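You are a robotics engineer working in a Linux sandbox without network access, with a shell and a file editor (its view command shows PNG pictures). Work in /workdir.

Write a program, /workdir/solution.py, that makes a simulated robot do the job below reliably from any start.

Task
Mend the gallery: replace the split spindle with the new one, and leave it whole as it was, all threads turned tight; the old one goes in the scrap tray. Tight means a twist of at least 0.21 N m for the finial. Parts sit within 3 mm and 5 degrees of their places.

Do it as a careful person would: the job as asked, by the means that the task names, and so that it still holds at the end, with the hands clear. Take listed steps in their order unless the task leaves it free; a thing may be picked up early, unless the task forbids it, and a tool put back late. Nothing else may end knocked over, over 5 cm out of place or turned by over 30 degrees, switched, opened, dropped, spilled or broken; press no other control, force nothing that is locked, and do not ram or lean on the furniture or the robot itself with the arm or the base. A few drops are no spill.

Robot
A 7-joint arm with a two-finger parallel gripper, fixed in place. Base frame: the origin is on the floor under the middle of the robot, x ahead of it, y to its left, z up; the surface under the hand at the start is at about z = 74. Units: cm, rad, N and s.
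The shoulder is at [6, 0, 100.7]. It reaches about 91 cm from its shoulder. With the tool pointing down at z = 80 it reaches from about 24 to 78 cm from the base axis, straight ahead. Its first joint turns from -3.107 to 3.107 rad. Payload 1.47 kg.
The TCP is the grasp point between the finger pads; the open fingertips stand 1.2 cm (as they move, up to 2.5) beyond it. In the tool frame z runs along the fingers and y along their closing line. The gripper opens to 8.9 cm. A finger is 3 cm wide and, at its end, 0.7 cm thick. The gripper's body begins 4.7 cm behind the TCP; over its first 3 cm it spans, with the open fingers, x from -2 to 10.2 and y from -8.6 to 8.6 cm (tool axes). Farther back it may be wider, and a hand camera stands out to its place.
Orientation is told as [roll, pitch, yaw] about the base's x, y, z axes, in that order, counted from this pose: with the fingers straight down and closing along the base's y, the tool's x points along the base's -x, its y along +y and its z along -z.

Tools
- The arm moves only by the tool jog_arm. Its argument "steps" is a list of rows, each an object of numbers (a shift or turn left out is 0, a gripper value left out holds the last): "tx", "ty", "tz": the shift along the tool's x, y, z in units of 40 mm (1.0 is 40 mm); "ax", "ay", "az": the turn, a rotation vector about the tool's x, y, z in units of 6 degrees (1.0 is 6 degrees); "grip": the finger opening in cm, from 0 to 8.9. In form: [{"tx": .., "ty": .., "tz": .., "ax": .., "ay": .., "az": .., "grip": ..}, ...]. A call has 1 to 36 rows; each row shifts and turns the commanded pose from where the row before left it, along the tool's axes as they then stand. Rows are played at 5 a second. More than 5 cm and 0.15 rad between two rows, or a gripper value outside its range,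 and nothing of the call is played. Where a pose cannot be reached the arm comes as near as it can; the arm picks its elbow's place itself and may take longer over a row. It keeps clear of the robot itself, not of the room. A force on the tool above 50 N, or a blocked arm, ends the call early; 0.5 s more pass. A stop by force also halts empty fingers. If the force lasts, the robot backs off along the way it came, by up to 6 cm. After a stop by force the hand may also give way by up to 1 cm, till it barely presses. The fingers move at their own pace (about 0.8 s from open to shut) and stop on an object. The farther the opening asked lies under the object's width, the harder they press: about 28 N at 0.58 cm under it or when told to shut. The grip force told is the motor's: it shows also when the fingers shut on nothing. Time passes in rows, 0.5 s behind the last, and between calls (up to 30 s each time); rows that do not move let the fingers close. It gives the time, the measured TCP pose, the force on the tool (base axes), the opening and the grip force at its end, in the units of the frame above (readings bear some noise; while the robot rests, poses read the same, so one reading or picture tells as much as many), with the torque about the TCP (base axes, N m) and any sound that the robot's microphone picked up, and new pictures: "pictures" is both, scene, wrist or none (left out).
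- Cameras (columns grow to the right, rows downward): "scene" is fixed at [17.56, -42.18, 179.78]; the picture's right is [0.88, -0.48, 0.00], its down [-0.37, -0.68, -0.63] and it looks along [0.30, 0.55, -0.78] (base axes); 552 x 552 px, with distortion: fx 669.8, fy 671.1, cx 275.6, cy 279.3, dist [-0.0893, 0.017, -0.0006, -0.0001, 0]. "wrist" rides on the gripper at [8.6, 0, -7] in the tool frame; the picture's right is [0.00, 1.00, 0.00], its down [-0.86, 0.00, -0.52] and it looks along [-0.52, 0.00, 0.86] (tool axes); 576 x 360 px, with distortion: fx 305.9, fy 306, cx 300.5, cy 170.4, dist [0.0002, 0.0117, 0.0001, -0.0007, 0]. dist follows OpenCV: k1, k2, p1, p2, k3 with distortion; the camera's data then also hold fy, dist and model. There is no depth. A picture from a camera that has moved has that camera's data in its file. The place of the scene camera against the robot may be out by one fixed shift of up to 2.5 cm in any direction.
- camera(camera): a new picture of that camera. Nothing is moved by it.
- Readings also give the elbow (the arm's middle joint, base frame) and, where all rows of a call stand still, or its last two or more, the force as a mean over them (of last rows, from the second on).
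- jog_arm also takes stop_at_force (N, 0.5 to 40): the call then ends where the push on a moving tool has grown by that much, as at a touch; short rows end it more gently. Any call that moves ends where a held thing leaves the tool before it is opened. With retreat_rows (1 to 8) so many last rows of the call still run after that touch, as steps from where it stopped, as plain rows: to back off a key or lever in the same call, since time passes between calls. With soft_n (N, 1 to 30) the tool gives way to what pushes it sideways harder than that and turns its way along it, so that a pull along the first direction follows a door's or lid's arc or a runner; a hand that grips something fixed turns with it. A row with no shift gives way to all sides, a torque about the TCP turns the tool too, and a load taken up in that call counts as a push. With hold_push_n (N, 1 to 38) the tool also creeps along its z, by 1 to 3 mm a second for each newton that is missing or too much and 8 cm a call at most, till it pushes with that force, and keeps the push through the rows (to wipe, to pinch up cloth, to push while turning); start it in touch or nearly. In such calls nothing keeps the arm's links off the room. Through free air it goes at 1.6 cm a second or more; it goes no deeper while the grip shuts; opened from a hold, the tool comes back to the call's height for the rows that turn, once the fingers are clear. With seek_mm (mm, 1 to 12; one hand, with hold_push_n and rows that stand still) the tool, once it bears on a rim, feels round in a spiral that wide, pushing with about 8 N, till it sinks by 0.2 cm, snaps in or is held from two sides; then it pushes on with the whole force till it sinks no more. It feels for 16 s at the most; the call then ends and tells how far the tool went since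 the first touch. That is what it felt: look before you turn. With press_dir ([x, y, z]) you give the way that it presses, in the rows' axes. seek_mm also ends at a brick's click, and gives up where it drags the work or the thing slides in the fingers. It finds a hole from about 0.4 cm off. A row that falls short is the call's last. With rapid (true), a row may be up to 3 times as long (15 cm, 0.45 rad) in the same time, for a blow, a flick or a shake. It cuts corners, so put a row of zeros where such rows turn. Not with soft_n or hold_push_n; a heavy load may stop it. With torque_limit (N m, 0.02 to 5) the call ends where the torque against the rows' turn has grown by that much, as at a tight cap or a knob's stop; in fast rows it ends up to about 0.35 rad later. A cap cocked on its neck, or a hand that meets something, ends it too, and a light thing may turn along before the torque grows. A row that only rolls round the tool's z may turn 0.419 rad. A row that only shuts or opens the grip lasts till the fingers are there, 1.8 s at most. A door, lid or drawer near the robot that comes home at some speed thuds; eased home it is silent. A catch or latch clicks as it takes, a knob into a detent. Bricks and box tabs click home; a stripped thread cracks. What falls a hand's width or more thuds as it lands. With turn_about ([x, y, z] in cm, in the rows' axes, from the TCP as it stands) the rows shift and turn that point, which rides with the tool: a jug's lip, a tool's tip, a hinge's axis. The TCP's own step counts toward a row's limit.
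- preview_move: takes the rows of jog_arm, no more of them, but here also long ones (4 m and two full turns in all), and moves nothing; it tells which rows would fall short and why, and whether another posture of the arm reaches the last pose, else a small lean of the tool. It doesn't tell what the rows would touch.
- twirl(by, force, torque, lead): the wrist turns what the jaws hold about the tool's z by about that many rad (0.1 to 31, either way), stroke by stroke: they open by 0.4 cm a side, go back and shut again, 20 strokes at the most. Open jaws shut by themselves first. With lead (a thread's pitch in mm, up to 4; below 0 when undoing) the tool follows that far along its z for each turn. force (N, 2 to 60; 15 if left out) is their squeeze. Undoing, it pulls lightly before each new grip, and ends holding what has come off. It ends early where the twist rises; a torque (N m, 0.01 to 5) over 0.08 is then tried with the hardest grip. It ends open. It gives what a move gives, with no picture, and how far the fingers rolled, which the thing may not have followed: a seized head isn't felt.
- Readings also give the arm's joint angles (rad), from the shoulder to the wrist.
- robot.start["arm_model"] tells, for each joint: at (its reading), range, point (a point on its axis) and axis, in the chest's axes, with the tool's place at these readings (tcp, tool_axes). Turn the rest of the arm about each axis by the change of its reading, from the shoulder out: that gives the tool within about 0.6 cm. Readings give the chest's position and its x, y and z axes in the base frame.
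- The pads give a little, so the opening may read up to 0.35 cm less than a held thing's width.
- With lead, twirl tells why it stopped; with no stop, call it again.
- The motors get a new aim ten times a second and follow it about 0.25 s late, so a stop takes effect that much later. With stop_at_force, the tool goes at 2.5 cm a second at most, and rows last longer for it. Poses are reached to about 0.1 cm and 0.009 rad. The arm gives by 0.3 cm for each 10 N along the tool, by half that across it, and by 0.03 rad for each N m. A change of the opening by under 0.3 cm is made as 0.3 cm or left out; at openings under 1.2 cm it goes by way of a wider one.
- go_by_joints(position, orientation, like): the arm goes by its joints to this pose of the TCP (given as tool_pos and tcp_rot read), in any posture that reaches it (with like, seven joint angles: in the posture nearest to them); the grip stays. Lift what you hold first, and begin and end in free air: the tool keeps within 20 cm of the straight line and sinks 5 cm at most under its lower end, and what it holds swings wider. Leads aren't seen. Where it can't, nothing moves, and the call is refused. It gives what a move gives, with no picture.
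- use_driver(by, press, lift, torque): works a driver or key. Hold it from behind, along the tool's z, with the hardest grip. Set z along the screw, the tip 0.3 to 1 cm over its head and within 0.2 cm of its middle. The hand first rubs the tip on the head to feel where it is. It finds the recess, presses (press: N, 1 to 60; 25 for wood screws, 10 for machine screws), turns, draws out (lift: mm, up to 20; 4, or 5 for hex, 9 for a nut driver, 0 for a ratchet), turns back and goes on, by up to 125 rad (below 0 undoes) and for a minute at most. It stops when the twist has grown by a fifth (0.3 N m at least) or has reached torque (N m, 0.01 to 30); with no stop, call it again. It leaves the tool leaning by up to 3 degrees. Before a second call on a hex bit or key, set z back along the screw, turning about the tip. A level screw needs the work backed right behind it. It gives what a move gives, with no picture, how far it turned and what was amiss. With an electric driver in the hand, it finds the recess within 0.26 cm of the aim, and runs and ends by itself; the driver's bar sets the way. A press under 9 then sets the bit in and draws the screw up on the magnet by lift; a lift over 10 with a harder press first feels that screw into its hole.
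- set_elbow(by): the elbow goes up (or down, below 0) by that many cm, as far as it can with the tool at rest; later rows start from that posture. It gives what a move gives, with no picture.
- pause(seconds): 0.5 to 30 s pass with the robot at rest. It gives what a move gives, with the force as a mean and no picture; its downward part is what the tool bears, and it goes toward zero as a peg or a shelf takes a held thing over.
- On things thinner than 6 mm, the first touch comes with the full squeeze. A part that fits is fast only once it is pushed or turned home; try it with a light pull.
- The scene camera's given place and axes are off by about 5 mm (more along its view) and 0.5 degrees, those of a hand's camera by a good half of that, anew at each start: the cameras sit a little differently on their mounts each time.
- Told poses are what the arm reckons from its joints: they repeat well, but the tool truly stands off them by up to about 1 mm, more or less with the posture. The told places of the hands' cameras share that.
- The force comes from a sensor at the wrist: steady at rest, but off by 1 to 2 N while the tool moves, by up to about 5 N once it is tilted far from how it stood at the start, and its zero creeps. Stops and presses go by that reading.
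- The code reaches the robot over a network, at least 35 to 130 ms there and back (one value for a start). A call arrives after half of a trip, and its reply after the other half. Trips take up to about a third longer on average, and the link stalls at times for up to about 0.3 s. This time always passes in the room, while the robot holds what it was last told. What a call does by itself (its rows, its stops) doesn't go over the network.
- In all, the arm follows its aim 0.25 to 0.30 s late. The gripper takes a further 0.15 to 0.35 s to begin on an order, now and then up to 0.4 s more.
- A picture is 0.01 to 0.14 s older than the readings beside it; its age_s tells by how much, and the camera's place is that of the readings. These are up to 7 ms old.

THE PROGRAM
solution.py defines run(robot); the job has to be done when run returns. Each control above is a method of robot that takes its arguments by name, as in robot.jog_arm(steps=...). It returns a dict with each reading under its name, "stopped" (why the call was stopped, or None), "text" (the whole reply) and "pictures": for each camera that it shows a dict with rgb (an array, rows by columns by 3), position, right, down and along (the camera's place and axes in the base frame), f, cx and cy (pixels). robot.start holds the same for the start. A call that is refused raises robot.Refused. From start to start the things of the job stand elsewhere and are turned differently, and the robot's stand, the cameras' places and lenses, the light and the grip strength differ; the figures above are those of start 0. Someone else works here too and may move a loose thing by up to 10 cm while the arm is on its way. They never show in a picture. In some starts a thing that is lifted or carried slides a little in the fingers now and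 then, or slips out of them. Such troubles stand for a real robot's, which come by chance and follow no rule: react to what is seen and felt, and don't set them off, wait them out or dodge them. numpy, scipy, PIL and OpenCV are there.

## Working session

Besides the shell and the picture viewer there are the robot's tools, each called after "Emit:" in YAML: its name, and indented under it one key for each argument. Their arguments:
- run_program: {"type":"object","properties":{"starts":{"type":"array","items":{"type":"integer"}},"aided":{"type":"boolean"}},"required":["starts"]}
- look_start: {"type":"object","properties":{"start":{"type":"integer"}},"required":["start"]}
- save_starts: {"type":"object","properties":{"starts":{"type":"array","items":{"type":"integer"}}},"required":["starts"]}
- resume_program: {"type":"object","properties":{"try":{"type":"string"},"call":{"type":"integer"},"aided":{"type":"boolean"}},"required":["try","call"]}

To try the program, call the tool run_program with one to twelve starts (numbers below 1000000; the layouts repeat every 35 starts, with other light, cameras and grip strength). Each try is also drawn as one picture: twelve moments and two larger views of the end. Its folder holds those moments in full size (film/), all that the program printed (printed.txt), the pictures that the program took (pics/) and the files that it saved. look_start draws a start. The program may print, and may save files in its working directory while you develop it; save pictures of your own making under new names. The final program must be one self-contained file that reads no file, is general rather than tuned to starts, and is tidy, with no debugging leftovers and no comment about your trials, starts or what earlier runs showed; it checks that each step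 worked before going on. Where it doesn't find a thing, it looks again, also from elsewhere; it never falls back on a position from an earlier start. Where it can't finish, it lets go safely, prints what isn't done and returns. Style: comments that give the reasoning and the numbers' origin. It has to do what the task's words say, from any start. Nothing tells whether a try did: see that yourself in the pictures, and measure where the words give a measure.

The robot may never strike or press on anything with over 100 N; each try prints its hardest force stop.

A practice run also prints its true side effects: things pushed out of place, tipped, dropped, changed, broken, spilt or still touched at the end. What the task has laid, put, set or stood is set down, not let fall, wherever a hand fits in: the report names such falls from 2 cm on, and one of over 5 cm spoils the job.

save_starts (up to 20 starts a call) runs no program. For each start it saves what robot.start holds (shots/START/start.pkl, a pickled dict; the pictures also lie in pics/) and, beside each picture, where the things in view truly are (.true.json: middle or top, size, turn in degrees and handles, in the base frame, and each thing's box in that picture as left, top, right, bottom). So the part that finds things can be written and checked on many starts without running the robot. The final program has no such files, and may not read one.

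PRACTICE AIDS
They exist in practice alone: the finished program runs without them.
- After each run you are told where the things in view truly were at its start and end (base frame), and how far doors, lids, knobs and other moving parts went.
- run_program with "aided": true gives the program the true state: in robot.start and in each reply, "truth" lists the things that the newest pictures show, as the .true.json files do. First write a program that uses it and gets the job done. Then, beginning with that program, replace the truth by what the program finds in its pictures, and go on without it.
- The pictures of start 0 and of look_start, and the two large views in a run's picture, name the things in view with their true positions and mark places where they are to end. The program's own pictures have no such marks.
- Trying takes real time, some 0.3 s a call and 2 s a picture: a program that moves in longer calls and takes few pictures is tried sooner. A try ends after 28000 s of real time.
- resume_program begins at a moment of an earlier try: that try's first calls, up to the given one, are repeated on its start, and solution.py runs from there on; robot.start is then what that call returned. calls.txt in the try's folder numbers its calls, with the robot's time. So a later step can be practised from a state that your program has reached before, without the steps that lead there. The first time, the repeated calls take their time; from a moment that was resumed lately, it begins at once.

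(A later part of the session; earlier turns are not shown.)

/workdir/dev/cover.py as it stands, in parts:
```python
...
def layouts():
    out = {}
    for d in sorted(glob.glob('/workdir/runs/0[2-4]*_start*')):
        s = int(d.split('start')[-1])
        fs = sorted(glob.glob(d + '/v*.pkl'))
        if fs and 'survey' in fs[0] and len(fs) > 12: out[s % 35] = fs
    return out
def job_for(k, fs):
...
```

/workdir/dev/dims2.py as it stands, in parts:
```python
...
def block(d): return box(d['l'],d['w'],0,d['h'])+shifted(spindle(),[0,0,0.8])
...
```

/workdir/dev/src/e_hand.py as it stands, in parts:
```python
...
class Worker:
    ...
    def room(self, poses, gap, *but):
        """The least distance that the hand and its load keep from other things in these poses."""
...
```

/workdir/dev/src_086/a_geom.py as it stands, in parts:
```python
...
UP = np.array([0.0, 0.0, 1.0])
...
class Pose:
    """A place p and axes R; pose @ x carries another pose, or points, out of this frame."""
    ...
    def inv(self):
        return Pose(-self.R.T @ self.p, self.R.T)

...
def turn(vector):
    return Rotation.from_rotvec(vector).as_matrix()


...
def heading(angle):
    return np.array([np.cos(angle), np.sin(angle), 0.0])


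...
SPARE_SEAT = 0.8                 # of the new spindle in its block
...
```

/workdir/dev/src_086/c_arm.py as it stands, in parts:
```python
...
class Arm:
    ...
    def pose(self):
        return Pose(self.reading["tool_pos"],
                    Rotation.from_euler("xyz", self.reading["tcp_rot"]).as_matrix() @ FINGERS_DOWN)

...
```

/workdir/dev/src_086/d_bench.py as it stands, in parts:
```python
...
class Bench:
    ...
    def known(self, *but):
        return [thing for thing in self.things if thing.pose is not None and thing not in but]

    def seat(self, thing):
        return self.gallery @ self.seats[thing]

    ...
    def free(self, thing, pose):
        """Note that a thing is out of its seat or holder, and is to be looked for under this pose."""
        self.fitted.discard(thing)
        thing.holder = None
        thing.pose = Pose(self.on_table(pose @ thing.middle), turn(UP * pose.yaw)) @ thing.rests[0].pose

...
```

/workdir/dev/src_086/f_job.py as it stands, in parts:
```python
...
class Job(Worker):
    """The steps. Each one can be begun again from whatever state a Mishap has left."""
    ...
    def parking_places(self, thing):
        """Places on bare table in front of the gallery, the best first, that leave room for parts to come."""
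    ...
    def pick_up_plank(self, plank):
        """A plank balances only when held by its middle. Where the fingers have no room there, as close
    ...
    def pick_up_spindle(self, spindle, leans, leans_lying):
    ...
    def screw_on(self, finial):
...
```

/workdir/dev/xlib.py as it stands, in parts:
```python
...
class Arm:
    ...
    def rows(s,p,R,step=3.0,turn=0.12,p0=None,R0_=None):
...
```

```bash
cd /workdir/dev; nproc; cat > cover3.py <<'EOF'
from cover import *
from multiprocessing import Pool
import time
class Found(Exception): pass
def stub(j):
    def go(goal, gap=None): raise Found(goal)
    j.go = go; j.find = lambda thing: None
def dense(t):
    return np.vstack([t.pose @ (np.linspace(p, p[::-1], 25).reshape(-1, 3) if len(p) == 8 else p) for p in t.pieces])
def on_bare(b, pts):
    local = b.gallery.inv() @ pts
    col, row = np.clip(np.round(local[:, :2]).astype(int) + b.HALF, 0, 2 * b.HALF).T
    return b.bare[row, col].mean() > 0.7
def one(k):
    j = job_for(k, L[k]); b = j.bench; stub(j); rng = np.random.default_rng(k); rows = []
    b.spare.pose = b.block.pose + SPARE_SEAT * UP
    for t in (*b.finials, b.capping, b.rail):
        b.free(t, t.pose); t.pose = None
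        t.pose = Pose(j.parking_places(t)[0], b.gallery.R)
    parked = {t: t.pose for t in b.known()}
    for t, n in ((b.spare, 12), (b.rail, 30), (b.capping, 20), (b.finials[0], 10), (b.finials[1], 10)):
        mover = b.block if t is b.spare else t
        for _ in range(n):
            for _ in range(100):
                spin = rng.choice([0, 1]) * rng.uniform(-0.35, 0.35)
                mover.pose = Pose(parked[mover].p + rng.uniform(4, 10) * heading(rng.uniform(0, 7)), turn(UP * spin) @ parked[mover].R)
                if t is b.spare: t.pose = mover.pose + SPARE_SEAT * UP
                pts = dense(mover)
                if b.room(pts, mover, t) > 0.3 and on_bare(b, pts): break
            else: continue
            t0 = time.time(); how = 'direct'
            drag = j.drag
            def spy(*a):
                nonlocal how; how = 'drag'; return Job.drag(j, *a)
            j.drag = spy
            try:
                if t in b.planks: j.pick_up_plank(t)
                elif t is b.spare: j.pick_up_spindle(t, range(0, 60, 3), (-38, -32, 5, -5))
                else: j.screw_on(t)
            except Found: pass
            except Mishap as e: how = 'FAIL'
            rows.append((t.name, k, how, np.round(b.gallery.inv() @ mover.pose.p, 1)[:2].tolist(), round(np.degrees(spin)), round(float(np.hypot(*mover.pose.p[:2]))), round(b.room(pts, mover, t), 1), round(time.time() - t0, 1)))
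        mover.pose = parked[mover]
        if t is b.spare: t.holder = None; t.pose = None
        else: b.fitted.add(t); t.pose = b.seat(t)
    return rows
L = layouts()
with Pool(2) as p: rows = sum(p.map(one, sorted(L)), [])
pickle.dump(rows, open('cover3.pkl', 'wb'))
for name in ('new spindle', 'top rail', 'capping', 'finial'):
    R = [r for r in rows if r[0] == name]
    print(name, len(R), dict(collections.Counter(r[2] for r in R)), 'max time', max(r[-1] for r in R))
    for r in [r for r in R if r[2] == 'FAIL'][:14]: print('   ', r[1:])
EOF
time python3 cover3.py
```

```text
2
new spindle 384 {'direct': 359, 'FAIL': 25} max time 0.0
    (2, 'FAIL', [-31.5, 6.9], -8, 94, np.float64(8.6), 0.0)
    (2, 'FAIL', [-26.6, 12.2], 0, 94, np.float64(7.6), 0.0)
    (2, 'FAIL', [-27.5, 10.4], 8, 93, np.float64(6.7), 0.0)
    (5, 'FAIL', [-29.2, 8.2], 0, 93, np.float64(6.6), 0.0)
    (5, 'FAIL', [-25.9, 10.8], -19, 93, np.float64(6.1), 0.0)
    (5, 'FAIL', [-32.4, 3.5], 0, 92, np.float64(9.2), 0.0)
    (5, 'FAIL', [-31.0, 5.5], 12, 92, np.float64(7.1), 0.0)
    (5, 'FAIL', [-27.6, 8.7], 18, 92, np.float64(5.5), 0.0)
    (7, 'FAIL', [-37.2, 3.5], -8, 96, np.float64(12.6), 0.0)
    (7, 'FAIL', [-31.0, 7.2], 0, 94, np.float64(7.5), 0.0)
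    (7, 'FAIL', [-35.9, 1.3], 0, 94, np.float64(11.1), 0.0)
    (9, 'FAIL', [-29.1, 12.9], -1, 93, np.float64(3.0), 0.0)
    (9, 'FAIL', [-29.3, 11.4], 7, 92, np.float64(4.0), 0.0)
    (11, 'FAIL', [-29.6, 17.0], 0, 92, np.float64(7.8), 0.0)
top rail 960 {'drag': 455, 'direct': 488, 'FAIL': 17} max time 3.4
    (0, 'FAIL', [12.2, -6.7], 0, 50, np.float64(1.4), 0.0)
    (1, 'FAIL', [14.4, -6.7], 3, 51, np.float64(0.7), 0.0)
    (4, 'FAIL', [14.9, -6.0], 0, 48, np.float64(0.9), 0.0)
    (4, 'FAIL', [12.6, -6.0], 0, 49, np.float64(0.9), 0.0)
    (9, 'FAIL', [14.2, -6.0], 0, 55, np.float64(0.9), 0.0)
    (12, 'FAIL', [13.5, -5.5], 0, 58, np.float64(0.4), 3.4)
    (13, 'FAIL', [12.1, -5.8], 0, 57, np.float64(0.7), 0.0)
    (14, 'FAIL', [12.6, -7.5], 0, 56, np.float64(0.6), 0.0)
    (25, 'FAIL', [13.5, -6.1], 2, 56, np.float64(0.4), 0.0)
    (25, 'FAIL', [14.8, -5.7], 0, 56, np.float64(0.6), 0.0)
    (25, 'FAIL', [12.7, -6.0], 0, 57, np.float64(0.9), 0.0)
    (25, 'FAIL', [15.9, -6.1], 0, 56, np.float64(1.0), 0.0)
    (27, 'FAIL', [12.4, -6.6], 0, 57, np.float64(1.5), 0.0)
    (28, 'FAIL', [12.6, -6.0], 0, 63, np.float64(0.9), 0.0)
capping 640 {'direct': 615, 'drag': 13, 'FAIL': 12} max time 0.4
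    (10, 'FAIL', [5.6, -27.3], 0, 30, np.float64(12.4), 0.0)
    (10, 'FAIL', [9.5, -23.5], 11, 32, np.float64(5.8), 0.0)
    (10, 'FAIL', [6.0, -27.3], 4, 30, np.float64(12.6), 0.0)
    (10, 'FAIL', [14.0, -22.6], -2, 31, np.float64(8.9), 0.0)
    (10, 'FAIL', [6.0, -24.9], -15, 32, np.float64(7.3), 0.0)
    (16, 'FAIL', [12.7, -25.1], 0, 29, np.float64(10.7), 0.0)
    (32, 'FAIL', [6.6, -23.6], -10, 28, np.float64(5.6), 0.0)
    (32, 'FAIL', [3.0, -22.3], 0, 31, np.float64(3.1), 0.0)
    (32, 'FAIL', [14.8, -19.9], 7, 29, np.float64(2.8), 0.0)
    (32, 'FAIL', [11.1, -24.9], 2, 25, np.float64(8.9), 0.0)
    (32, 'FAIL', [13.3, -19.6], 0, 29, np.float64(4.2), 0.0)
    (32, 'FAIL', [3.8, -22.7], 1, 31, np.float64(4.1), 0.0)
finial 640 {'direct': 633, 'FAIL': 7} max time 0.5
    (5, 'FAIL', [22.9, -3.8], 0, 56, np.float64(0.4), 0.4)
    (6, 'FAIL', [28.1, -5.5], 0, 48, np.float64(0.6), 0.4)
    (6, 'FAIL', [29.0, -5.6], 0, 48, np.float64(0.6), 0.4)
    (6, 'FAIL', [31.5, -5.3], 11, 48, np.float64(0.4), 0.4)
    (12, 'FAIL', [28.0, -5.6], 0, 58, np.float64(0.7), 0.4)
    (20, 'FAIL', [28.8, -5.4], 0, 58, np.float64(0.5), 0.5)
    (21, 'FAIL', [-20.0, -4.3], -9, 70, np.float64(0.7), 0.4)
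real	1m22.227s
user	2m36.594s
sys	0m1.691s
```

```bash
cd /workdir; md5sum solution.py; wc -l solution.py dev/src/*; cat dev/src/e_hand.py
```

```text
db4473ca4027ef308ddba46e2c53002c  solution.py
  1464 solution.py
   179 dev/src/a_geom.py
   190 dev/src/b_vision.py
   179 dev/src/c_arm.py
   108 dev/src/d_bench.py
   306 dev/src/e_hand.py
   502 dev/src/f_job.py
  2928 total


# ---------------------------------------------------------------- looking, moving and holding

HOVER = 5.5   # over a grasp; the fingertips then clear the tallest part by more than 1 cm


class Worker:
    """The arm at the bench: it finds things, moves clear of them, takes them and sets them down."""

    def __init__(self, robot):
        self.robot, self.arm, self.bench = robot, Arm(robot), Bench()
        self.mount = np.zeros(6)
        self.held = None   # the thing in the fingers
        self.hold = None   # its pose in the tool's frame

    # -- moving

    def room(self, poses, gap, *but):
        """The least distance that the hand and its load keep from other things in these poses."""
        if self.bench.gallery is None:
            return 99
        hand = np.vstack([pose @ hand_points(gap) for pose in poses])
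        load = hand[:1]
        if self.held and self.held not in but:
            points = np.vstack([np.linspace(piece, piece[::-1], 7).reshape(-1, 3) if len(piece) == 8
                                else piece[::4] for piece in self.held.pieces])
            load = np.vstack([pose @ self.hold @ points for pose in poses])
        if min(hand[:, 2].min() - 0.1, load[:, 2].min() + 0.3) < self.bench.gallery.p[2]:
            return -1
        return self.bench.room(np.vstack([hand, load]), self.held, *but)

    def fits(self, poses, gap, *but, margin=0.2):
        return all(map(self.arm.reaches, poses)) and self.room(poses, gap, *but) > margin

    def over(self, pose, height=HOVER):
        return self.arm.drawn_in(pose + height * UP)

    def go(self, goal, gap=None):
        """Go up, across and down to the goal, no higher than it takes to pass everything by 1.5 cm."""
        arm = self.arm
        for again in (False, True):
            if again or arm.wound_up and not self.held:
                self.rise()
                arm.unwind()
            start = arm.aim = arm.aim if arm.miss(arm.aim) < 0.3 else arm.pose
            width = max(arm.gap, gap or 0)
            at_ends = min(1.5, self.room([start], width) - 0.1, self.room([goal], width) - 0.1)
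            for height in max(start.p[2], goal.p[2]) + np.arange(0, 24, 2.0):
                corners = [start, self.over(start, height - start.p[2]), self.over(goal, height - goal.p[2]), goal]
                up, level, down = ([arm.drawn_in(pose) for pose in arm.line(a, b, 2.5 if self.held else 4.0) + [b]
                                    if distance(a.p, b.p) + distance(a.R, b.R) > 0.01]
                                   for a, b in zip(corners, corners[1:]))
                if self.room([corners[1]] + level, width) >= 1.5 and self.room([start] + up + down, width) >= at_ends:
                    break
            arrived = arm.follow(up + level + down or [goal], grip=gap)
            self.check_grip()
            if arrived:
                return
            if arm.reading["stopped"]:
                arm.move(self.over(arm.aim, 4))
                self.check_grip()   # a slip stops the arm too, before the fingers have had time to shut
                raise Mishap("the hand met something on its way")
        raise Mishap("the arm could not reach a pose")

    def rise(self):
        """Up to where the hand can swing freely: the card's top is at 100.5, and a swing may dip by 5."""
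        self.arm.move(self.over(self.arm.aim, max(0, 108 - self.arm.aim.p[2])))

    def sink(self, goal, force, past=0.5):
        """Go straight down at 1 cm/s till a touch; gives the height over the goal at which it ended."""
        self.arm.move(goal + -past * UP, step=0.2, stop_at_force=force)
        self.check_grip()
        return self.arm.pose.p[2] - goal.p[2]

    def lift(self, height, force=None):
        """Draw the held thing straight up out of its seat. With a force it is a test: where that force
        does not free the thing, the hand comes back down and the answer is False."""
        start, thing = self.arm.aim, self.held
        for limit in [force] if force else [7, 12]:   # the pads slip from about 14 N on
            free = self.arm.move(start + height * UP, step=0.4, stop_at_force=limit)
            self.check_grip()
            if free:
                self.bench.free(thing, start @ self.hold)
                return True
        self.arm.move(start, step=0.3, stop_at_force=10)
        if force:
            return False
        self.let_go()
        raise Mishap(f"the {thing.name} does not come free")

    # -- looking

    def picture(self):
        self.arm.rest()
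        self.check_grip()
        if self.held:
            self.held.pose = self.arm.pose @ self.hold
        view = View(self.robot.camera(camera="wrist")["pictures"]["wrist"], self.mount)
        if self.bench.gallery is not None:
            self.bench.chart(view)
        return view

    def look_at(self, point, span, azimuth=None, lean=LOOK_DOWN):
        """A picture of the point from about that far off, from the nearest pose that the arm can take."""
        azimuth = self.arm.outward(point) if azimuth is None else azimuth
        changes = itertools.product((0, 0.35, -0.35, 0.7, -0.7, 1.2, -1.2),
                                    (0, 0.15, -0.15, 0.3, -0.3, 0.45, -0.54, 0.6), (1, 1.25, 0.85))
        for swing, tip, scale in sorted(changes, key=lambda c: abs(c[0]) + 1.5 * abs(c[1]) + abs(c[2] - 1)):
            R = hand_axes(azimuth + swing, lean + tip)
            pose = Pose(point - R @ (CAMERA + span * scale * CAMERA_ALONG), R)
            if self.fits([pose], OPEN, margin=2):
                self.go(pose, None if self.held else OPEN)
                break
        return self.picture()

    def spot(self, view, thing, centre=None, radius=22):
        """Look for a loose thing in this view, where it last was or else round centre; True if it is there."""
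        bench = self.bench
        riders = [other for other in bench.things if other.holder is thing]
        others = bench.known(thing, *riders)
        centre = bench.on_table(thing.pose.p if centre is None else centre)

        def tried(guess):
            pose = fit([(view, thing.pieces)], guess, ON_TABLE, thing.colour)
            if thing.colour == WOOD and bench.room(pose @ [thing.middle], thing, *riders) <= 0:
                return 0, pose   # it has taken the outline of another wooden part
            return view.agreement(thing.pieces, pose, thing.colour, others) or 0, pose

        found = [tried(thing.pose)] if thing.pose is not None else []
        if not found or found[0][0] < 0.9:
            patch = DARK_WOOD if thing in (bench.capping, *bench.finials) else thing.colour
            found += [tried(guess) for rest in thing.rests
                      for _, guess in likely_places(view, patch, rest, centre, radius, others)]
        score, pose = max(found, key=lambda pair: pair[0], default=(0, None))
        if score < 0.8:
            return False
        thing.pose = pose
        for rider in riders:
            rider.pose = pose + SPARE_SEAT * UP
        return True

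    def look_down_on(self, thing):
        middle = thing.pose @ thing.middle
        if thing not in self.bench.planks:
            return self.look_at(middle, 19 + 0.8 * np.ptp(np.vstack(thing.pieces)[:, 1]))
        broadside = thing.pose.yaw + np.pi / 2   # a plank fits the picture only across it
        if abs(wrap(broadside - self.arm.outward(middle))) > np.pi / 2:
            broadside += np.pi
        return self.look_at(middle, 26, broadside)

    def find(self, thing):
        """Find a loose thing and measure it from close above; failing that, search the whole bench.
        Gives the last view."""
        gallery, last = self.bench.gallery, thing.pose
        sweep = [gallery @ (x, y, 0) for y in (-12, 6) for x in (0, -26, 26)] \
            + [gallery @ (x, -8, 0) for x in (-45, 48)]
        if last is not None:
            sweep = [None, last.p] + sorted(sweep, key=lambda point: distance(point, last.p))
        for point in sweep:
            if point is None or self.spot(self.look_at(point, 38), thing, point, 40):
                for _ in range(3):
                    before, view = thing.pose.p, self.look_down_on(thing)
                    if not self.spot(view, thing):
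                        break
                    if distance(before, thing.pose.p) < 2:
                        return view
                thing.pose = last   # what was seen from afar has not held up
        raise NotSeen(f"the {thing.name} is not to be seen on the table")

    def stays(self, thing):
        """Whether a loose thing, seen from right over it, is still where it was found."""
        before = thing.pose
        if not self.spot(self.picture(), thing, radius=12):
            return False
        shift = before.inv() @ thing.pose.p
        if thing in self.bench.planks and abs(shift[0]) < 1.5 and abs(shift[1]) < 0.5:
            thing.pose = before   # from here its ends hardly show, so the earlier measure is the better
        return distance(before.p, thing.pose.p) < 0.5

    def review(self):
        """Find all loose things anew, since one that has been moved may be in the way."""
        for thing in self.bench.known():
            if thing not in self.bench.fitted and not thing.holder:
                with contextlib.suppress(Mishap):
                    self.find(thing)

    # -- holding

    def take(self, thing, grasps):
        """Grip the thing by the first of grasps() that fits. A loose thing is found first, by its own
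        outline or its holder's, and seen again from right over it."""
        arm = self.arm
        mark = None if thing in self.bench.fitted else thing.holder or thing
        for _ in range(4):
            if mark:
                self.find(mark)
            options = ((pose, min(thing.width_for(pose) + play, OPEN)) for play in (1.8, 0.9) for pose in grasps())
            grasp, gap = next(((pose, gap) for pose, gap in options
                               if arm.reaches(pose + 2.2 * UP) and self.fits([pose, self.over(pose)], gap, thing)),
                              (None, None))
            if grasp is None:
                raise NoRoom(f"the hand cannot get at the {thing.name}")
            self.go(self.over(grasp), gap)
            before = thing.pose.p
            if not mark or self.stays(mark):
                break
        else:
            raise Mishap(f"the {thing.name} does not stay where it was seen")
        grasp += thing.pose.p - before
        arm.settle(self.over(grasp, 3))
        if not arm.move(grasp, step=0.5, stop_at_force=5) and distance(arm.pose.p, grasp.p) > 0.3:
            arm.move(self.over(grasp))
            raise Mishap(f"the fingers met something over the {thing.name}")
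        arm.rest()
        hold = grasp.inv() @ thing.pose + (arm.pose.inv() @ grasp).p * [1, 0, 1]   # the pads centre it along y
        arm.grip(0)
        if not thing.width - 0.35 <= arm.gap <= thing.width_for(grasp) + 0.35:   # as much as the pads give
            arm.grip(gap)
            arm.move(self.over(grasp))
            if not mark or self.stays(mark):
                self.bench.free(thing, thing.pose)
            raise Mishap(f"the fingers did not close on the {thing.name}")
        self.held, self.hold = thing, hold

    def grasps_lying(self, point, axis, leans):
        """Grasps across a thing that lies on the table, at this point of its axis and with the hand
        leaning in from where the axis points. The pads' lowest corner keeps 0.25 cm off the table."""
        for lean in rad(leans):
            R, side = hand_axes(bearing(axis) + np.pi * (lean > 0), lean), np.sign(lean)
            inward = np.array([side, 0, -1])
            inward = inward * (point[2] - self.bench.gallery.p[2] - 0.25) / (R @ inward)[2]
            yield Pose(point - R @ ((-1.5 * side, 0, TIPS) + inward), R)

    def check_grip(self):
        """Raise a Mishap if the held thing has left the fingers."""
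        thing = self.held
        if thing and self.arm.opening == 0 and self.arm.gap < 0.6 * thing.width:
            self.held = None
            self.bench.leave(thing, self.arm.pose @ self.hold)
            raise Mishap(f"the {thing.name} has slipped out of the fingers")

    def held_lean(self):
        """The lean of the hand at which the held thing is upright."""
        axis = self.hold.R[:, 2]
        return np.arctan2(axis[0], -axis[2])

    def hand_for(self, point, azimuth):
        """The hand's pose that has the held thing upright with its foot at this point."""
        R = hand_axes(azimuth, self.held_lean())
        return Pose(point - R @ self.hold.p, R)

    def hands_to_lay(self, point, azimuths):
        """The hand's poses that lay the held thing on its side at this point, the flattest first."""
        points = self.hold @ np.vstack(self.held.pieces)
        leans = rad([-36, -14, -5, 5, 30, 38, 46])
        for lean in sorted(leans, key=lambda lean: abs(np.cos(lean - self.held_lean()))):
            for azimuth in azimuths:
                R = hand_axes(azimuth, lean)
                load = points @ R.T
                yield Pose(point - np.r_[(load.min(0) + load.max(0))[:2] / 2, load[:, 2].min()], R)

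    def set_down(self, hand):
        """From over this pose, lower the held thing till it bears, and let go."""
        thing = self.held
        force = 5 if thing in self.bench.planks else 2.5   # 2 N on one end levels a plank in the fingers
        if not self.arm.move(hand + 1.5 * UP, step=0.5, stop_at_force=force + 0.5):
            self.check_grip()
            self.arm.move(self.over(hand))
            self.bench.shun(hand @ self.hold @ thing.middle)
            raise Mishap(f"something lies where the {thing.name} was to be put down")
        self.sink(hand, force, past=1.5)
        self.let_go()

    def drag(self, plank, grasps):
        """Press the spread fingertips on a plank and draw it along the table till one of these grasps of
        it has room. The pads hold it better than the table does, and one on its edge rolls flat."""
        arm, bench = self.arm, self.bench
        spread, tips = 6.0, 2.1   # the fingers' opening, and how far their tips then stand beyond the TCP
        middle, across = bench.on_table(plank.pose @ plank.middle), heading(plank.pose.yaw + np.pi / 2)
        top = middle + (PLANK if plank.upright else plank.width) * UP
        presses = [hand_at(top + aside * across, bearing(side * across), beyond=tips)
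                   for aside in (0, 0.8, -0.8) for side in (1, -1)]
        presses = [press for press in presses if self.fits([press, self.over(press)], spread, plank)]
        spine = plank.pose @ (plank.middle + np.linspace((-17, 0, 0), (17, 0, 0), 18))
        for shift in sorted(bench.free_places(plank, (1, 1)) - middle, key=np.linalg.norm)[:300]:
            steps = np.linspace(0, shift, 8)[1:]
            press = next((pose for pose in presses if self.fits([pose + step for step in steps], spread, plank)), None)
            if press and (plank.upright or abs(shift @ across) > 2.5) \
                    and bench.room(np.vstack([spine + step for step in steps]), plank) > 0.5 \
                    and any(self.fits([grasp + shift], plank.width + 1.8, plank, margin=1) for grasp in grasps):
                break
        else:
            raise Mishap(f"the {plank.name} is hemmed in")
        self.go(self.over(press), spread)
        self.sink(press, 2)
        arm.move(arm.aim + shift, step=0.3, hold_push_n=5)
        arm.aim = arm.pose
        arm.move(self.over(arm.aim))
        bench.free(plank, plank.pose + shift)

    def let_go(self):
        thing, self.held = self.held, None
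        self.bench.leave(thing, self.arm.pose @ self.hold)
        self.arm.grip(min(max(self.arm.gap, thing.width) + 1.6, OPEN))
        self.arm.move(self.over(self.arm.aim), step=2.0)
```

```bash
cd /workdir/dev; cat cover3.py; cat build.sh; ls; ls ../runs | tail
```

```text
from cover import *
from multiprocessing import Pool
import time
class Found(Exception): pass
def stub(j):
    def go(goal, gap=None): raise Found(goal)
    j.go = go; j.find = lambda thing: None
def dense(t):
    return np.vstack([t.pose @ (np.linspace(p, p[::-1], 25).reshape(-1, 3) if len(p) == 8 else p) for p in t.pieces])
def on_bare(b, pts):
    local = b.gallery.inv() @ pts
    col, row = np.clip(np.round(local[:, :2]).astype(int) + b.HALF, 0, 2 * b.HALF).T
    return b.bare[row, col].mean() > 0.7
def one(k):
    j = job_for(k, L[k]); b = j.bench; stub(j); rng = np.random.default_rng(k); rows = []
    b.spare.pose = b.block.pose + SPARE_SEAT * UP
    for t in (*b.finials, b.capping, b.rail):
        b.free(t, t.pose); t.pose = None
        t.pose = Pose(j.parking_places(t)[0], b.gallery.R)
    parked = {t: t.pose for t in b.known()}
    for t, n in ((b.spare, 12), (b.rail, 30), (b.capping, 20), (b.finials[0], 10), (b.finials[1], 10)):
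        mover = b.block if t is b.spare else t
        for _ in range(n):
            for _ in range(100):
                spin = rng.choice([0, 1]) * rng.uniform(-0.35, 0.35)
                mover.pose = Pose(parked[mover].p + rng.uniform(4, 10) * heading(rng.uniform(0, 7)), turn(UP * spin) @ parked[mover].R)
                if t is b.spare: t.pose = mover.pose + SPARE_SEAT * UP
                pts = dense(mover)
                if b.room(pts, mover, t) > 0.3 and on_bare(b, pts): break
            else: continue
            t0 = time.time(); how = 'direct'
            drag = j.drag
            def spy(*a):
                nonlocal how; how = 'drag'; return Job.drag(j, *a)
            j.drag = spy
            try:
                if t in b.planks: j.pick_up_plank(t)
                elif t is b.spare: j.pick_up_spindle(t, range(0, 60, 3), (-38, -32, 5, -5))
                else: j.screw_on(t)
            except Found: pass
            except Mishap as e: how = 'FAIL'
            rows.append((t.name, k, how, np.round(b.gallery.inv() @ mover.pose.p, 1)[:2].tolist(), round(np.degrees(spin)), round(float(np.hypot(*mover.pose.p[:2]))), round(b.room(pts, mover, t), 1), round(time.time() - t0, 1)))
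        mover.pose = parked[mover]
        if t is b.spare: t.holder = None; t.pose = None
        else: b.fitted.add(t); t.pose = b.seat(t)
    return rows
L = layouts()
with Pool(2) as p: rows = sum(p.map(one, sorted(L)), [])
pickle.dump(rows, open('cover3.pkl', 'wb'))
for name in ('new spindle', 'top rail', 'capping', 'finial'):
    R = [r for r in rows if r[0] == name]
    print(name, len(R), dict(collections.Counter(r[2] for r in R)), 'max time', max(r[-1] for r in R))
    for r in [r for r in R if r[2] == 'FAIL'][:14]: print('   ', r[1:])
#!/bin/bash
# build.sh [debug]: joins the parts into /workdir/solution.py
cd /workdir/dev
cat src/*.py > /workdir/solution.py
for f in "$@"; do cat $f.py >> /workdir/solution.py; done
python3 -c "import ast;ast.parse(open('/workdir/solution.py').read())" && wc -l /workdir/solution.py
aided.py
build.sh
cand.py
cand2.py
cand3.py
col.py
cover.pkl
cover.py
cover2.py
cover3.pkl
cover3.py
debug.py
dims.py
dims2.py
e1.py
e2.py
e3.py
e4.py
e5.py
e6.py
e7.py
exp1.py
exp2.py
exp3.py
exp4.py
exp_head.py
grip_ov.py
m50.png
m52.png
m52b.png
m97.png
m_140.png
m_insp.png
mont.py
off.py
solution_047.py
solution_082.py
solution_086.py
src
src_022
src_027
src_034
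src_043
src_047
src_052
src_082
src_086
summ.py
t_aslant.py
t_coarse.py
t_drop.py
t_res.py
topdown.py
vis.py
vm.py
why.py
xlib.py
086_start149
086_start150
086_start151
086_start152
086_start153
086_start154
086_start155
086_start156
086_start157
086_start158
```

```bash
cd /workdir/dev; cat src/a_geom.py src/c_arm.py src/d_bench.py
```

```text
"""Mend the gallery: swap its split spindle for the new one and put it together again.

Two finials screw on studs and hold down a capping and a top rail; the rail holds five spindles in
the base. So the order is: finials off, capping off, rail off, old spindle into the tray, new one in,
and back again. Things are found by fitting their outlines to the wrist camera's pictures, every loose
thing is looked at again just before it is taken, and each step is checked by touch and by sight.

Units are cm, rad, N and N m. Heights within a thing count from its foot.
"""
import contextlib
import functools
import itertools

import cv2
import numpy as np
from scipy.spatial.transform import Rotation

UP = np.array([0.0, 0.0, 1.0])
rad = np.radians


class Stuck(Exception):
    """The job cannot go on."""


class Mishap(Exception):
    """A step went wrong in a way that looking again and trying again can mend."""


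class NotSeen(Mishap):
    """A loose thing was not found anywhere on the table."""


class NoRoom(Mishap):
    """No grasp of a thing is clear of its neighbours."""


# ---------------------------------------------------------------- geometry

class Pose:
    """A place p and axes R; pose @ x carries another pose, or points, out of this frame."""

    def __init__(self, p=(0, 0, 0), R=np.eye(3)):
        self.p, self.R = np.array(p, float), R

    def __matmul__(self, other):
        if isinstance(other, Pose):
            return Pose(self @ other.p, self.R @ other.R)
        return np.asarray(other, float) @ self.R.T + self.p

    def __add__(self, shift):
        return Pose(self.p + shift, self.R)

    def inv(self):
        return Pose(-self.R.T @ self.p, self.R.T)

    @property
    def yaw(self):
        return bearing(self.R[:, 0])


def turn(vector):
    return Rotation.from_rotvec(vector).as_matrix()


def turn_of(R):
    return Rotation.from_matrix(R).as_rotvec()


def heading(angle):
    return np.array([np.cos(angle), np.sin(angle), 0.0])


def bearing(vector):
    return np.arctan2(vector[1], vector[0])


def wrap(angle):
    return (angle + np.pi) % (2 * np.pi) - np.pi


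def distance(a, b):
    return np.linalg.norm(np.subtract(a, b))


def box(length, width, low, high, x=0.0, y=0.0):
    """A box as convex pieces. Long ones are cut up, since an end may lie behind the camera."""
    cuts = np.linspace(x - length / 2, x + length / 2, 2 + int(length // 12))
    return [np.array(list(itertools.product(ends, (y - width / 2, y + width / 2), (low, high))))
            for ends in zip(cuts, cuts[1:])]


def turned(*rings, x=0.0):
    """One convex piece of lathe work, from its (height, radius) rings."""
    angles = np.linspace(0, 2 * np.pi, 24, endpoint=False)
    return [np.array([(x + r * np.cos(a), r * np.sin(a), z) for z, r in rings for a in angles])]


# ---------------------------------------------------------------- the parts
# Sizes were measured in the wrist camera's pictures. The gallery's frame lies on the table under
# its middle, with x along it and y pointing away from the robot.

STUD_X, STUD_TOP = 15.0, 11.0
SOCKET_XS = (-10.0, -5.0, 0.0, 5.0, 10.0)
SPINDLE_SEAT, BASE_TOP, RAIL_SEAT, CAPPING_SEAT, FINIAL_SEAT = 0.6, 2.2, 7.4, 8.6, 9.8
SPARE_SEAT = 0.8                 # of the new spindle in its block
PLANK = 1.2                      # thickness of rail and capping
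BALL, FINIAL_WIDTH = 2.5, 2.73   # height and width of the finial's widest part
COLLAR = 6.7                     # height of the spindle's upper collar, where it is gripped
PITCH, THREAD_TURNS = 0.1, 6.0   # M6; turns from the thread's start to the seat

BASE = box(35.6, 7.2, 0, BASE_TOP) + [
    piece for side in (-1, 1) for piece in
    box(4.6, 4.4, 0, 3.1, side * 18.25)                        # clamp
    + box(2.4, 2.4, BASE_TOP, RAIL_SEAT, side * STUD_X)        # post
    + turned((RAIL_SEAT, 0.3), (STUD_TOP, 0.3), x=side * STUD_X)]
RAIL = box(33.6, 3.0, 0, PLANK)
CAPPING = box(34.8, 4.0, 0, PLANK)
FINIAL = (turned((0, 1.18), (0.35, 1.18), (0.75, 0.85)) + turned((0.75, 0.85), (1.05, 0.85))
          + turned((1.05, 0.85), (1.3, 1.3), (2.0, 1.41), (2.5, 1.41), (3.1, 1.25), (3.6, 0.85), (3.95, 0.1)))
SPINDLE = (turned((0, 0.3), (0.15, 0.4), (1.6, 0.4)) + turned((1.6, 0.78), (2.3, 0.78))
           + turned((2.3, 0.6), (3.1, 0.82), (3.5, 0.88), (4.1, 0.82), (5.6, 0.55))
           + turned((5.6, 0.62), (6.1, 0.78), (6.8, 0.78)) + turned((6.8, 0.42), (7.3, 0.42), (7.8, 0.22)))
BLOCK = box(6.0, 6.0, 0, 2.4)
TRAY_FLOOR = 0.4
TRAY = box(10.6, 14.6, 0, TRAY_FLOOR) + [
    piece for side in (-1, 1) for piece in
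    box(0.3, 14.2, 0, 3.5, x=side * 5.3) + box(10.2, 0.3, 0, 3.5, y=side * 7.3)]

# Colours, as bounds (least red, least blue, most blue) on log(R/G) and log(B/G) less the table's
# own values, which takes out the light and the camera's cast. Measured: dark wood (0.57, -0.07),
# oak (0.48, -0.25), tray (0.41, -0.88), the weathered spindle (0.25, 0.15).
WOOD = (0.32, -0.55, 0.15)
DARK_WOOD = (0.42, -0.16, 0.12)
YELLOW = (0.25, -9.0, -0.5)
GREY = (0.15, 0.04, 0.35)


class Thing:
    """A rigid part: its shape and colour, the ways it can rest, and where it was last seen."""

    def __init__(self, name, pieces, colour=WOOD, width=None, rests=()):
        self.name, self.pieces, self.colour, self.width, self.rests = name, pieces, colour, width, rests
        self.pose = None
        self.holder = None   # the loose thing that it stands in

    @property
    def middle(self):
        corners = np.vstack(self.pieces)
        return (corners.min(0) + corners.max(0)) / 2

    @property
    def upright(self):
        return self.pose.R[2, 2] > np.cos(rad(20))

    def width_for(self, hand):
        """Its width between the fingers of this hand, which is greater where they take it aslant."""
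        points = np.vstack(self.pieces)
        return self.width + round(np.ptp(points @ self.pose.R.T @ hand.R[:, 1]) - np.ptp(points[:, 1]), 1)


class Rest:
    """A way to rest on the table: a patch (length, width, height) of the thing's colour as seen from
    above, the thing's pose under that patch's middle, and the turn after which it looks the same."""

    def __init__(self, patch, period, pose=Pose()):
        self.patch, self.period, self.pose = patch, period, pose


def flat_or_on_edge(length, width):
    """The rests of a plank. Its holes go right through, so either face may be up."""
    return [Rest((length, width, PLANK), np.pi),
            Rest((length, PLANK + 0.4, width), np.pi, Pose((0, PLANK / 2, width / 2), turn([np.pi / 2, 0, 0])))]


def lying(length, width, foot_radius, slope):
    """The rest of a turned part on its side, its axis rising by slope from the foot."""
    pose = Pose((-length / 2, 0, foot_radius), turn([0, np.pi / 2 - slope, 0]))
    return Rest((length, width, foot_radius), 2 * np.pi, pose)


# ---------------------------------------------------------------- the arm
# The fingers always close along a level line, so a pose of the hand is a place, an azimuth (where
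# its camera side faces) and a lean (of the fingers from straight down toward that azimuth).

FINGERS_DOWN = np.diag([-1.0, 1.0, -1.0])   # the tool's axes at roll = pitch = yaw = 0
CAMERA, CAMERA_ALONG = np.array([8.6, 0, -7.0]), np.array([-0.52, 0, 0.854])   # in the tool's frame
LOOK_DOWN = rad(31)   # the lean at which the camera looks straight down
OPEN = 8.9
TIPS = 2.45           # how far the tips of nearly shut fingers stand beyond the TCP


def hand_axes(azimuth, lean):
    z = heading(azimuth) * np.sin(lean) - UP * np.cos(lean)
    x = heading(azimuth) * np.cos(lean) + UP * np.sin(lean)
    return np.column_stack([x, np.cross(z, x), z])


def hand_at(point, azimuth, lean=0.0, beyond=0.0):
    """The pose that has this point so far beyond the TCP."""
    R = hand_axes(azimuth, lean)
    return Pose(point - beyond * R[:, 2], R)


def hand_angles(pose):
    return bearing(pose.R[:, 1]) + np.pi / 2, np.arctan2(pose.R[2, 0], -pose.R[2, 2])


@functools.lru_cache
def hand_points(gap):
    """Points that fill the hand with its fingers this far open, in the tool's frame."""
    half = gap / 2
    blocks = [((-2.6, 2.6), (-half - 4.2, half + 4.2), (-7.7, -4.7)),   # body and finger links
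              ((-3.8, 3.8), (-3.8, 3.8), (-16, -7.7)),                  # wrist
              ((-6.3, -3.8), (-3, 3), (-13.5, -8)),                     # box at its back
              ((3, 11), (-2.5, 2.5), (-10.5, -6.3))]                    # camera
    for thick, span in ((0.8, (0.3, TIPS)), (1.3, (-2, 0.3)), (2.2, (-4.7, -2.8))):   # fingers, from the tip
        blocks += [((-1.5, 1.5), (side * half, side * (half + thick)), span) for side in (-1, 1)]
    return np.array([point for block in blocks for point in itertools.product(
        *[np.linspace(a, b, 2 + int(abs(b - a) / 1.5)) for a, b in block])])


class Arm:
    """Moves the hand. Rows count from the pose last commanded, so that pose is kept in aim."""

    LEAST_STRETCH, MOST_STRETCH = 20.0, 63.6   # shoulder to wrist; the links give 64.9 at most

    def __init__(self, robot):
        self.robot, self.reading = robot, robot.start
        self.shoulder = np.add(robot.start["chest position"],
                               np.array(robot.start["arm_model"]["point"][1]) @ robot.start["chest axes"])
        self.aim = self.pose
        self.opening = self.gap

    @property
    def pose(self):
        return Pose(self.reading["tool_pos"],
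                    Rotation.from_euler("xyz", self.reading["tcp_rot"]).as_matrix() @ FINGERS_DOWN)

    @property
    def gap(self):
        return self.reading["finger_gap"]

    @property
    def wound_up(self):
        """Near a stretched-out shoulder or wrist the arm may turn joint 3 or 5 half round. It stays
        that way, and then the joints beside them run out of range."""
        return np.abs(self.reading["joint angles"])[[2, 4]].max() > 1.6

    def outward(self, point):
        return bearing(point - self.shoulder)

    def twist(self, pose):
        """How far the last joint stands from its middle; it ends at 3.05 rad either way."""
        return wrap(hand_angles(pose)[0] - self.outward(pose.p))

    def stretch(self, pose):
        # By the arm's model the wrist lies 24.67 behind the TCP and 7.6 off the tool's axis.
        back = pose.p - 24.67 * pose.R[:, 2] - self.shoulder
        along = back @ pose.R[:, 2]
        return np.hypot(along, distance(back, along * pose.R[:, 2]) - 7.6)

    def reaches(self, pose):
        most_twist = 2.62 if abs(hand_angles(pose)[1]) < rad(8) else 1.9
        return self.LEAST_STRETCH < self.stretch(pose) <= self.MOST_STRETCH and abs(self.twist(pose)) < most_twist

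    def drawn_in(self, pose):
        """The pose, brought as far toward the shoulder as the arm's length asks."""
        for _ in range(60):
            if self.stretch(pose) <= self.MOST_STRETCH:
                break
            pose = pose + -0.3 * heading(self.outward(pose.p))
        return pose

    def line(self, start, end, step):
        """Poses along a straight line, turning the way that keeps the last joint off its ends."""
        (azimuth, lean), end_lean = hand_angles(start), hand_angles(end)[1]
        swing = self.twist(end) - self.twist(start) + wrap(self.outward(end.p) - self.outward(start.p))
        count = max(1, distance(start.p, end.p) / step, np.hypot(swing, end_lean - lean) / 0.13)
        return [hand_at(start.p + s * (end.p - start.p), azimuth + s * swing, lean + s * (end_lean - lean))
                for s in np.linspace(0, 1, int(np.ceil(count)) + 1)[1:]]

    def follow(self, poses, grip=None, **options):
        """Play one row for each pose; False if the call was stopped on the way."""
        for first in range(0, len(poses), 36):
            rows, path = [], [self.aim]
            for pose in poses[first:first + 36]:
                # The robot rounds each row; rounding it here lets the next row make up for that.
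                change = path[-1].inv() @ pose
                shift, spin = np.round(change.p, 2), np.round(turn_of(change.R), 4)
                rows.append(dict(zip(("tx", "ty", "tz", "ax", "ay", "az"),
                                     np.r_[shift / 4, spin / rad(6)].tolist())))
                path.append(path[-1] @ Pose(shift, turn(spin)))
            if grip is not None:
                rows[0]["grip"] = self.opening = float(grip)
            self.reading = self.robot.jog_arm(steps=rows, pictures="none", **options)
            self.aim = path[-1]
            if self.reading["stopped"]:
                self.aim = self.nearest(path) if options else self.pose
                return False
            if self.miss(self.aim) > 1.0:   # a row fell short
                self.aim = self.pose
                return False
        return True

    def miss(self, pose):
        """How far the hand is from this pose, a turn counting as at a lever of 15 cm."""
        off = self.pose.inv() @ pose
        return np.linalg.norm(off.p) + 15 * np.linalg.norm(turn_of(off.R))

    def nearest(self, path):
        """After a stop that was asked for, the command lies on the path, as far along as the hand got."""
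        k = int(np.argmin([self.miss(pose) for pose in path]))
        close = path[max(k - 1, 0):k + 2]
        return min((a @ Pose(s * (a.inv() @ b).p, turn(s * turn_of(a.R.T @ b.R)))
                    for a, b in zip(close, close[1:]) for s in np.linspace(0, 1, 41)), key=self.miss)

    def move(self, goal, step=3.0, **options):
        return self.follow(self.line(self.aim, goal, step), **options)

    def grip(self, opening):
        if not self.follow([self.aim], grip=opening):   # a stop halts the fingers too
            self.follow([self.aim], grip=opening)

    def rest(self):
        """Stand still for a moment; gives the mean force and moment."""
        self.follow([self.aim] * 3)
        return np.array(self.reading["ft_force"]), np.array(self.reading["moment"])

    def settle(self, goal):
        """In free air, go to the goal and take out what the hand stands off it (up to 0.1 cm)."""
        self.move(goal)
        for _ in range(2):
            self.rest()
            if self.miss(goal) < 0.07:
                break
            self.aim = self.pose
            self.follow([goal])

    def seek(self):
        """Press down and feel round till the held thing sinks onto a pin. The command may be left
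        on the spiral, up to 0.7 cm from the hand, so the next fine move has to settle."""
        self.reading = self.robot.jog_arm(steps=[{}, {}], hold_push_n=5, seek_mm=5,
                                          press_dir=(-UP @ self.aim.R).tolist(), pictures="none")
        self.aim = self.pose

    def unwind(self):
        """Turn the hand on the spot to face outward, elbow up and the last joint in its middle."""
        pose = self.drawn_in(hand_at(self.pose.p, self.outward(self.pose.p)))
        try:
            self.reading = self.robot.go_by_joints(
                position=pose.p.tolist(),
                orientation=Rotation.from_matrix(pose.R @ FINGERS_DOWN).as_euler("xyz").tolist(),
                like=[float(self.outward(pose.p)), 0.3, 0, 1.6, 0, 1.2, 0])
            self.aim = pose
        except self.robot.Refused:
            self.aim = self.pose
            self.move(pose)


# ---------------------------------------------------------------- what stands on the table

class Bench:
    """The things of the job, and maps (1 cm cells, in the gallery's frame) of bare table and of the
    instruction card that stands behind the gallery."""

    HALF = 65

    def __init__(self):
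        self.base = Thing("base", BASE)
        self.spindles = [Thing("spindle", SPINDLE) for _ in SOCKET_XS]
        self.rail = Thing("top rail", RAIL, WOOD, 3.0, flat_or_on_edge(33.6, 3.0))
        self.capping = Thing("capping", CAPPING, WOOD, 4.0, flat_or_on_edge(34.8, 4.0))
        self.finials = [Thing("finial", FINIAL, WOOD, FINIAL_WIDTH,
                              [Rest((2.5, 2.5, 2.0), 0.1), lying(3.9, 2.5, 1.2, rad(2))]) for _ in range(2)]
        self.spare = Thing("new spindle", SPINDLE, WOOD, 1.6, [lying(7.8, 1.4, 0.9, 0)])
        self.block = Thing("spindle block", BLOCK, WOOD, rests=[Rest((6.0, 6.0, 2.4), np.pi / 2)])
        self.tray = Thing("scrap tray", TRAY, YELLOW, rests=[Rest((11.0, 15.0, 3.0), np.pi)])
        self.things = [self.base, *self.spindles, self.rail, self.capping, *self.finials,
                       self.spare, self.block, self.tray]
        self.seats = {thing: Pose(place) for thing, place in [
            (self.base, (0, 0, 0)), (self.rail, (0, 0, RAIL_SEAT)), (self.capping, (0, 0, CAPPING_SEAT)),
            *zip(self.finials, [(STUD_X, 0, FINIAL_SEAT), (-STUD_X, 0, FINIAL_SEAT)]),
            *zip(self.spindles, [(x, 0, SPINDLE_SEAT) for x in SOCKET_XS])]}
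        self.fitted = set(self.seats)   # the things that sit in their seats
        self.planks = (self.rail, self.capping)
        self.spare.holder = self.block
        self.split = None
        self.gallery = None
        line = np.arange(-self.HALF, self.HALF + 1.0)
        self.cells = np.dstack([*np.meshgrid(line, line), np.zeros((len(line),) * 2)])
        self.bare = np.zeros(self.cells.shape[:2], bool)
        self.white = self.bare.copy()
        self.to_card = np.full(self.bare.shape, 99.0)

    def known(self, *but):
        return [thing for thing in self.things if thing.pose is not None and thing not in but]

    def seat(self, thing):
        return self.gallery @ self.seats[thing]

    def assembly(self):
        """The gallery's pieces as it now stands, in its own frame."""
        return [self.seats[thing] @ piece for thing in self.things if thing in self.fitted for piece in thing.pieces]

    def set_gallery(self, pose):
        self.gallery = pose
        for thing in self.fitted:
            thing.pose = self.seat(thing)

    def on_table(self, point):
        return np.r_[point[:2], self.gallery.p[2]]

    def free(self, thing, pose):
        """Note that a thing is out of its seat or holder, and is to be looked for under this pose."""
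        self.fitted.discard(thing)
        thing.holder = None
        thing.pose = Pose(self.on_table(pose @ thing.middle), turn(UP * pose.yaw)) @ thing.rests[0].pose

    def leave(self, thing, pose):
        """Note where a thing has left the fingers. Over its seat or holder it is taken to be in it."""
        if thing in self.seats and distance(pose.p[:2], self.seat(thing).p[:2]) < 1.5:
            self.fitted.add(thing)
            thing.pose = self.seat(thing)
        elif not thing.holder:
            self.free(thing, pose)

    def chart(self, view):
        """Add what this view shows to the maps."""
        cells = self.gallery @ self.cells
        self.bare |= view.at(view.table, cells) > 0.9
        white = (view.light > 0.25) & (abs(view.red - 0.22) < 0.12) & (abs(view.blue - 0.15) < 0.17)
        self.white |= (view.at(white, cells) > 0.9) & (self.cells[..., 1] > 5)
        card = cv2.morphologyEx((self.white & ~self.bare).astype(np.uint8), cv2.MORPH_OPEN, np.ones((2, 2)))
        card = cv2.morphologyEx(card, cv2.MORPH_CLOSE, np.ones((9, 9)))   # over its drawings
        self.to_card = np.minimum(cv2.distanceTransform(1 - card, cv2.DIST_L2, 5), 99) \
            - cv2.distanceTransform(card, cv2.DIST_L2, 5)

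    def shun(self, point):
        """Note that the table is not bare at this point."""
        self.bare &= np.linalg.norm(self.gallery @ self.cells - self.on_table(point), axis=2) > 2

    def room(self, points, *but):
        """The least distance from these points (base frame) to the card and to all things but those named."""
        local = self.gallery.inv() @ points
        # The card is a tent 26.5 high whose face falls back by 0.36 for each cm of height.
        column, row = np.clip(np.round(local[:, :2]).astype(int) + self.HALF, 0, 2 * self.HALF).T
        least = np.maximum(self.to_card[row, column] + 0.33 * local[:, 2], local[:, 2] - 27).min()
        low = points[local[:, 2] < 18]   # nothing else stands higher than the finials
        for thing in self.known(*but):
            inside = thing.pose.inv() @ low
            for piece in thing.pieces:
                beyond = np.maximum(np.maximum(piece.min(0) - inside, inside - piece.max(0)), 0)
                least = min(least, np.linalg.norm(beyond, axis=1).min(initial=99))
        return least

    def free_places(self, thing, margin, booked=()):
        """Places where the thing can lie along the gallery with this margin (x, y) of bare table round
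        it, clear of all other things and of the booked (thing, pose) pairs."""
        taken = (~self.bare).astype(np.uint8)
        for other, pose in [*((other, other.pose) for other in self.known(thing)), *booked]:
            for piece in other.pieces:
                corners = (self.gallery.inv() @ (pose @ piece))[:, :2] + self.HALF
                fill(taken, cv2.convexHull(corners.astype(np.float32))[:, 0])
        half = np.round(np.vstack(thing.pieces).max(0)[:2] + margin).astype(int)
        return self.gallery @ self.cells[cv2.dilate(taken, np.ones(2 * half[::-1] + 1, np.uint8)) == 0]
```

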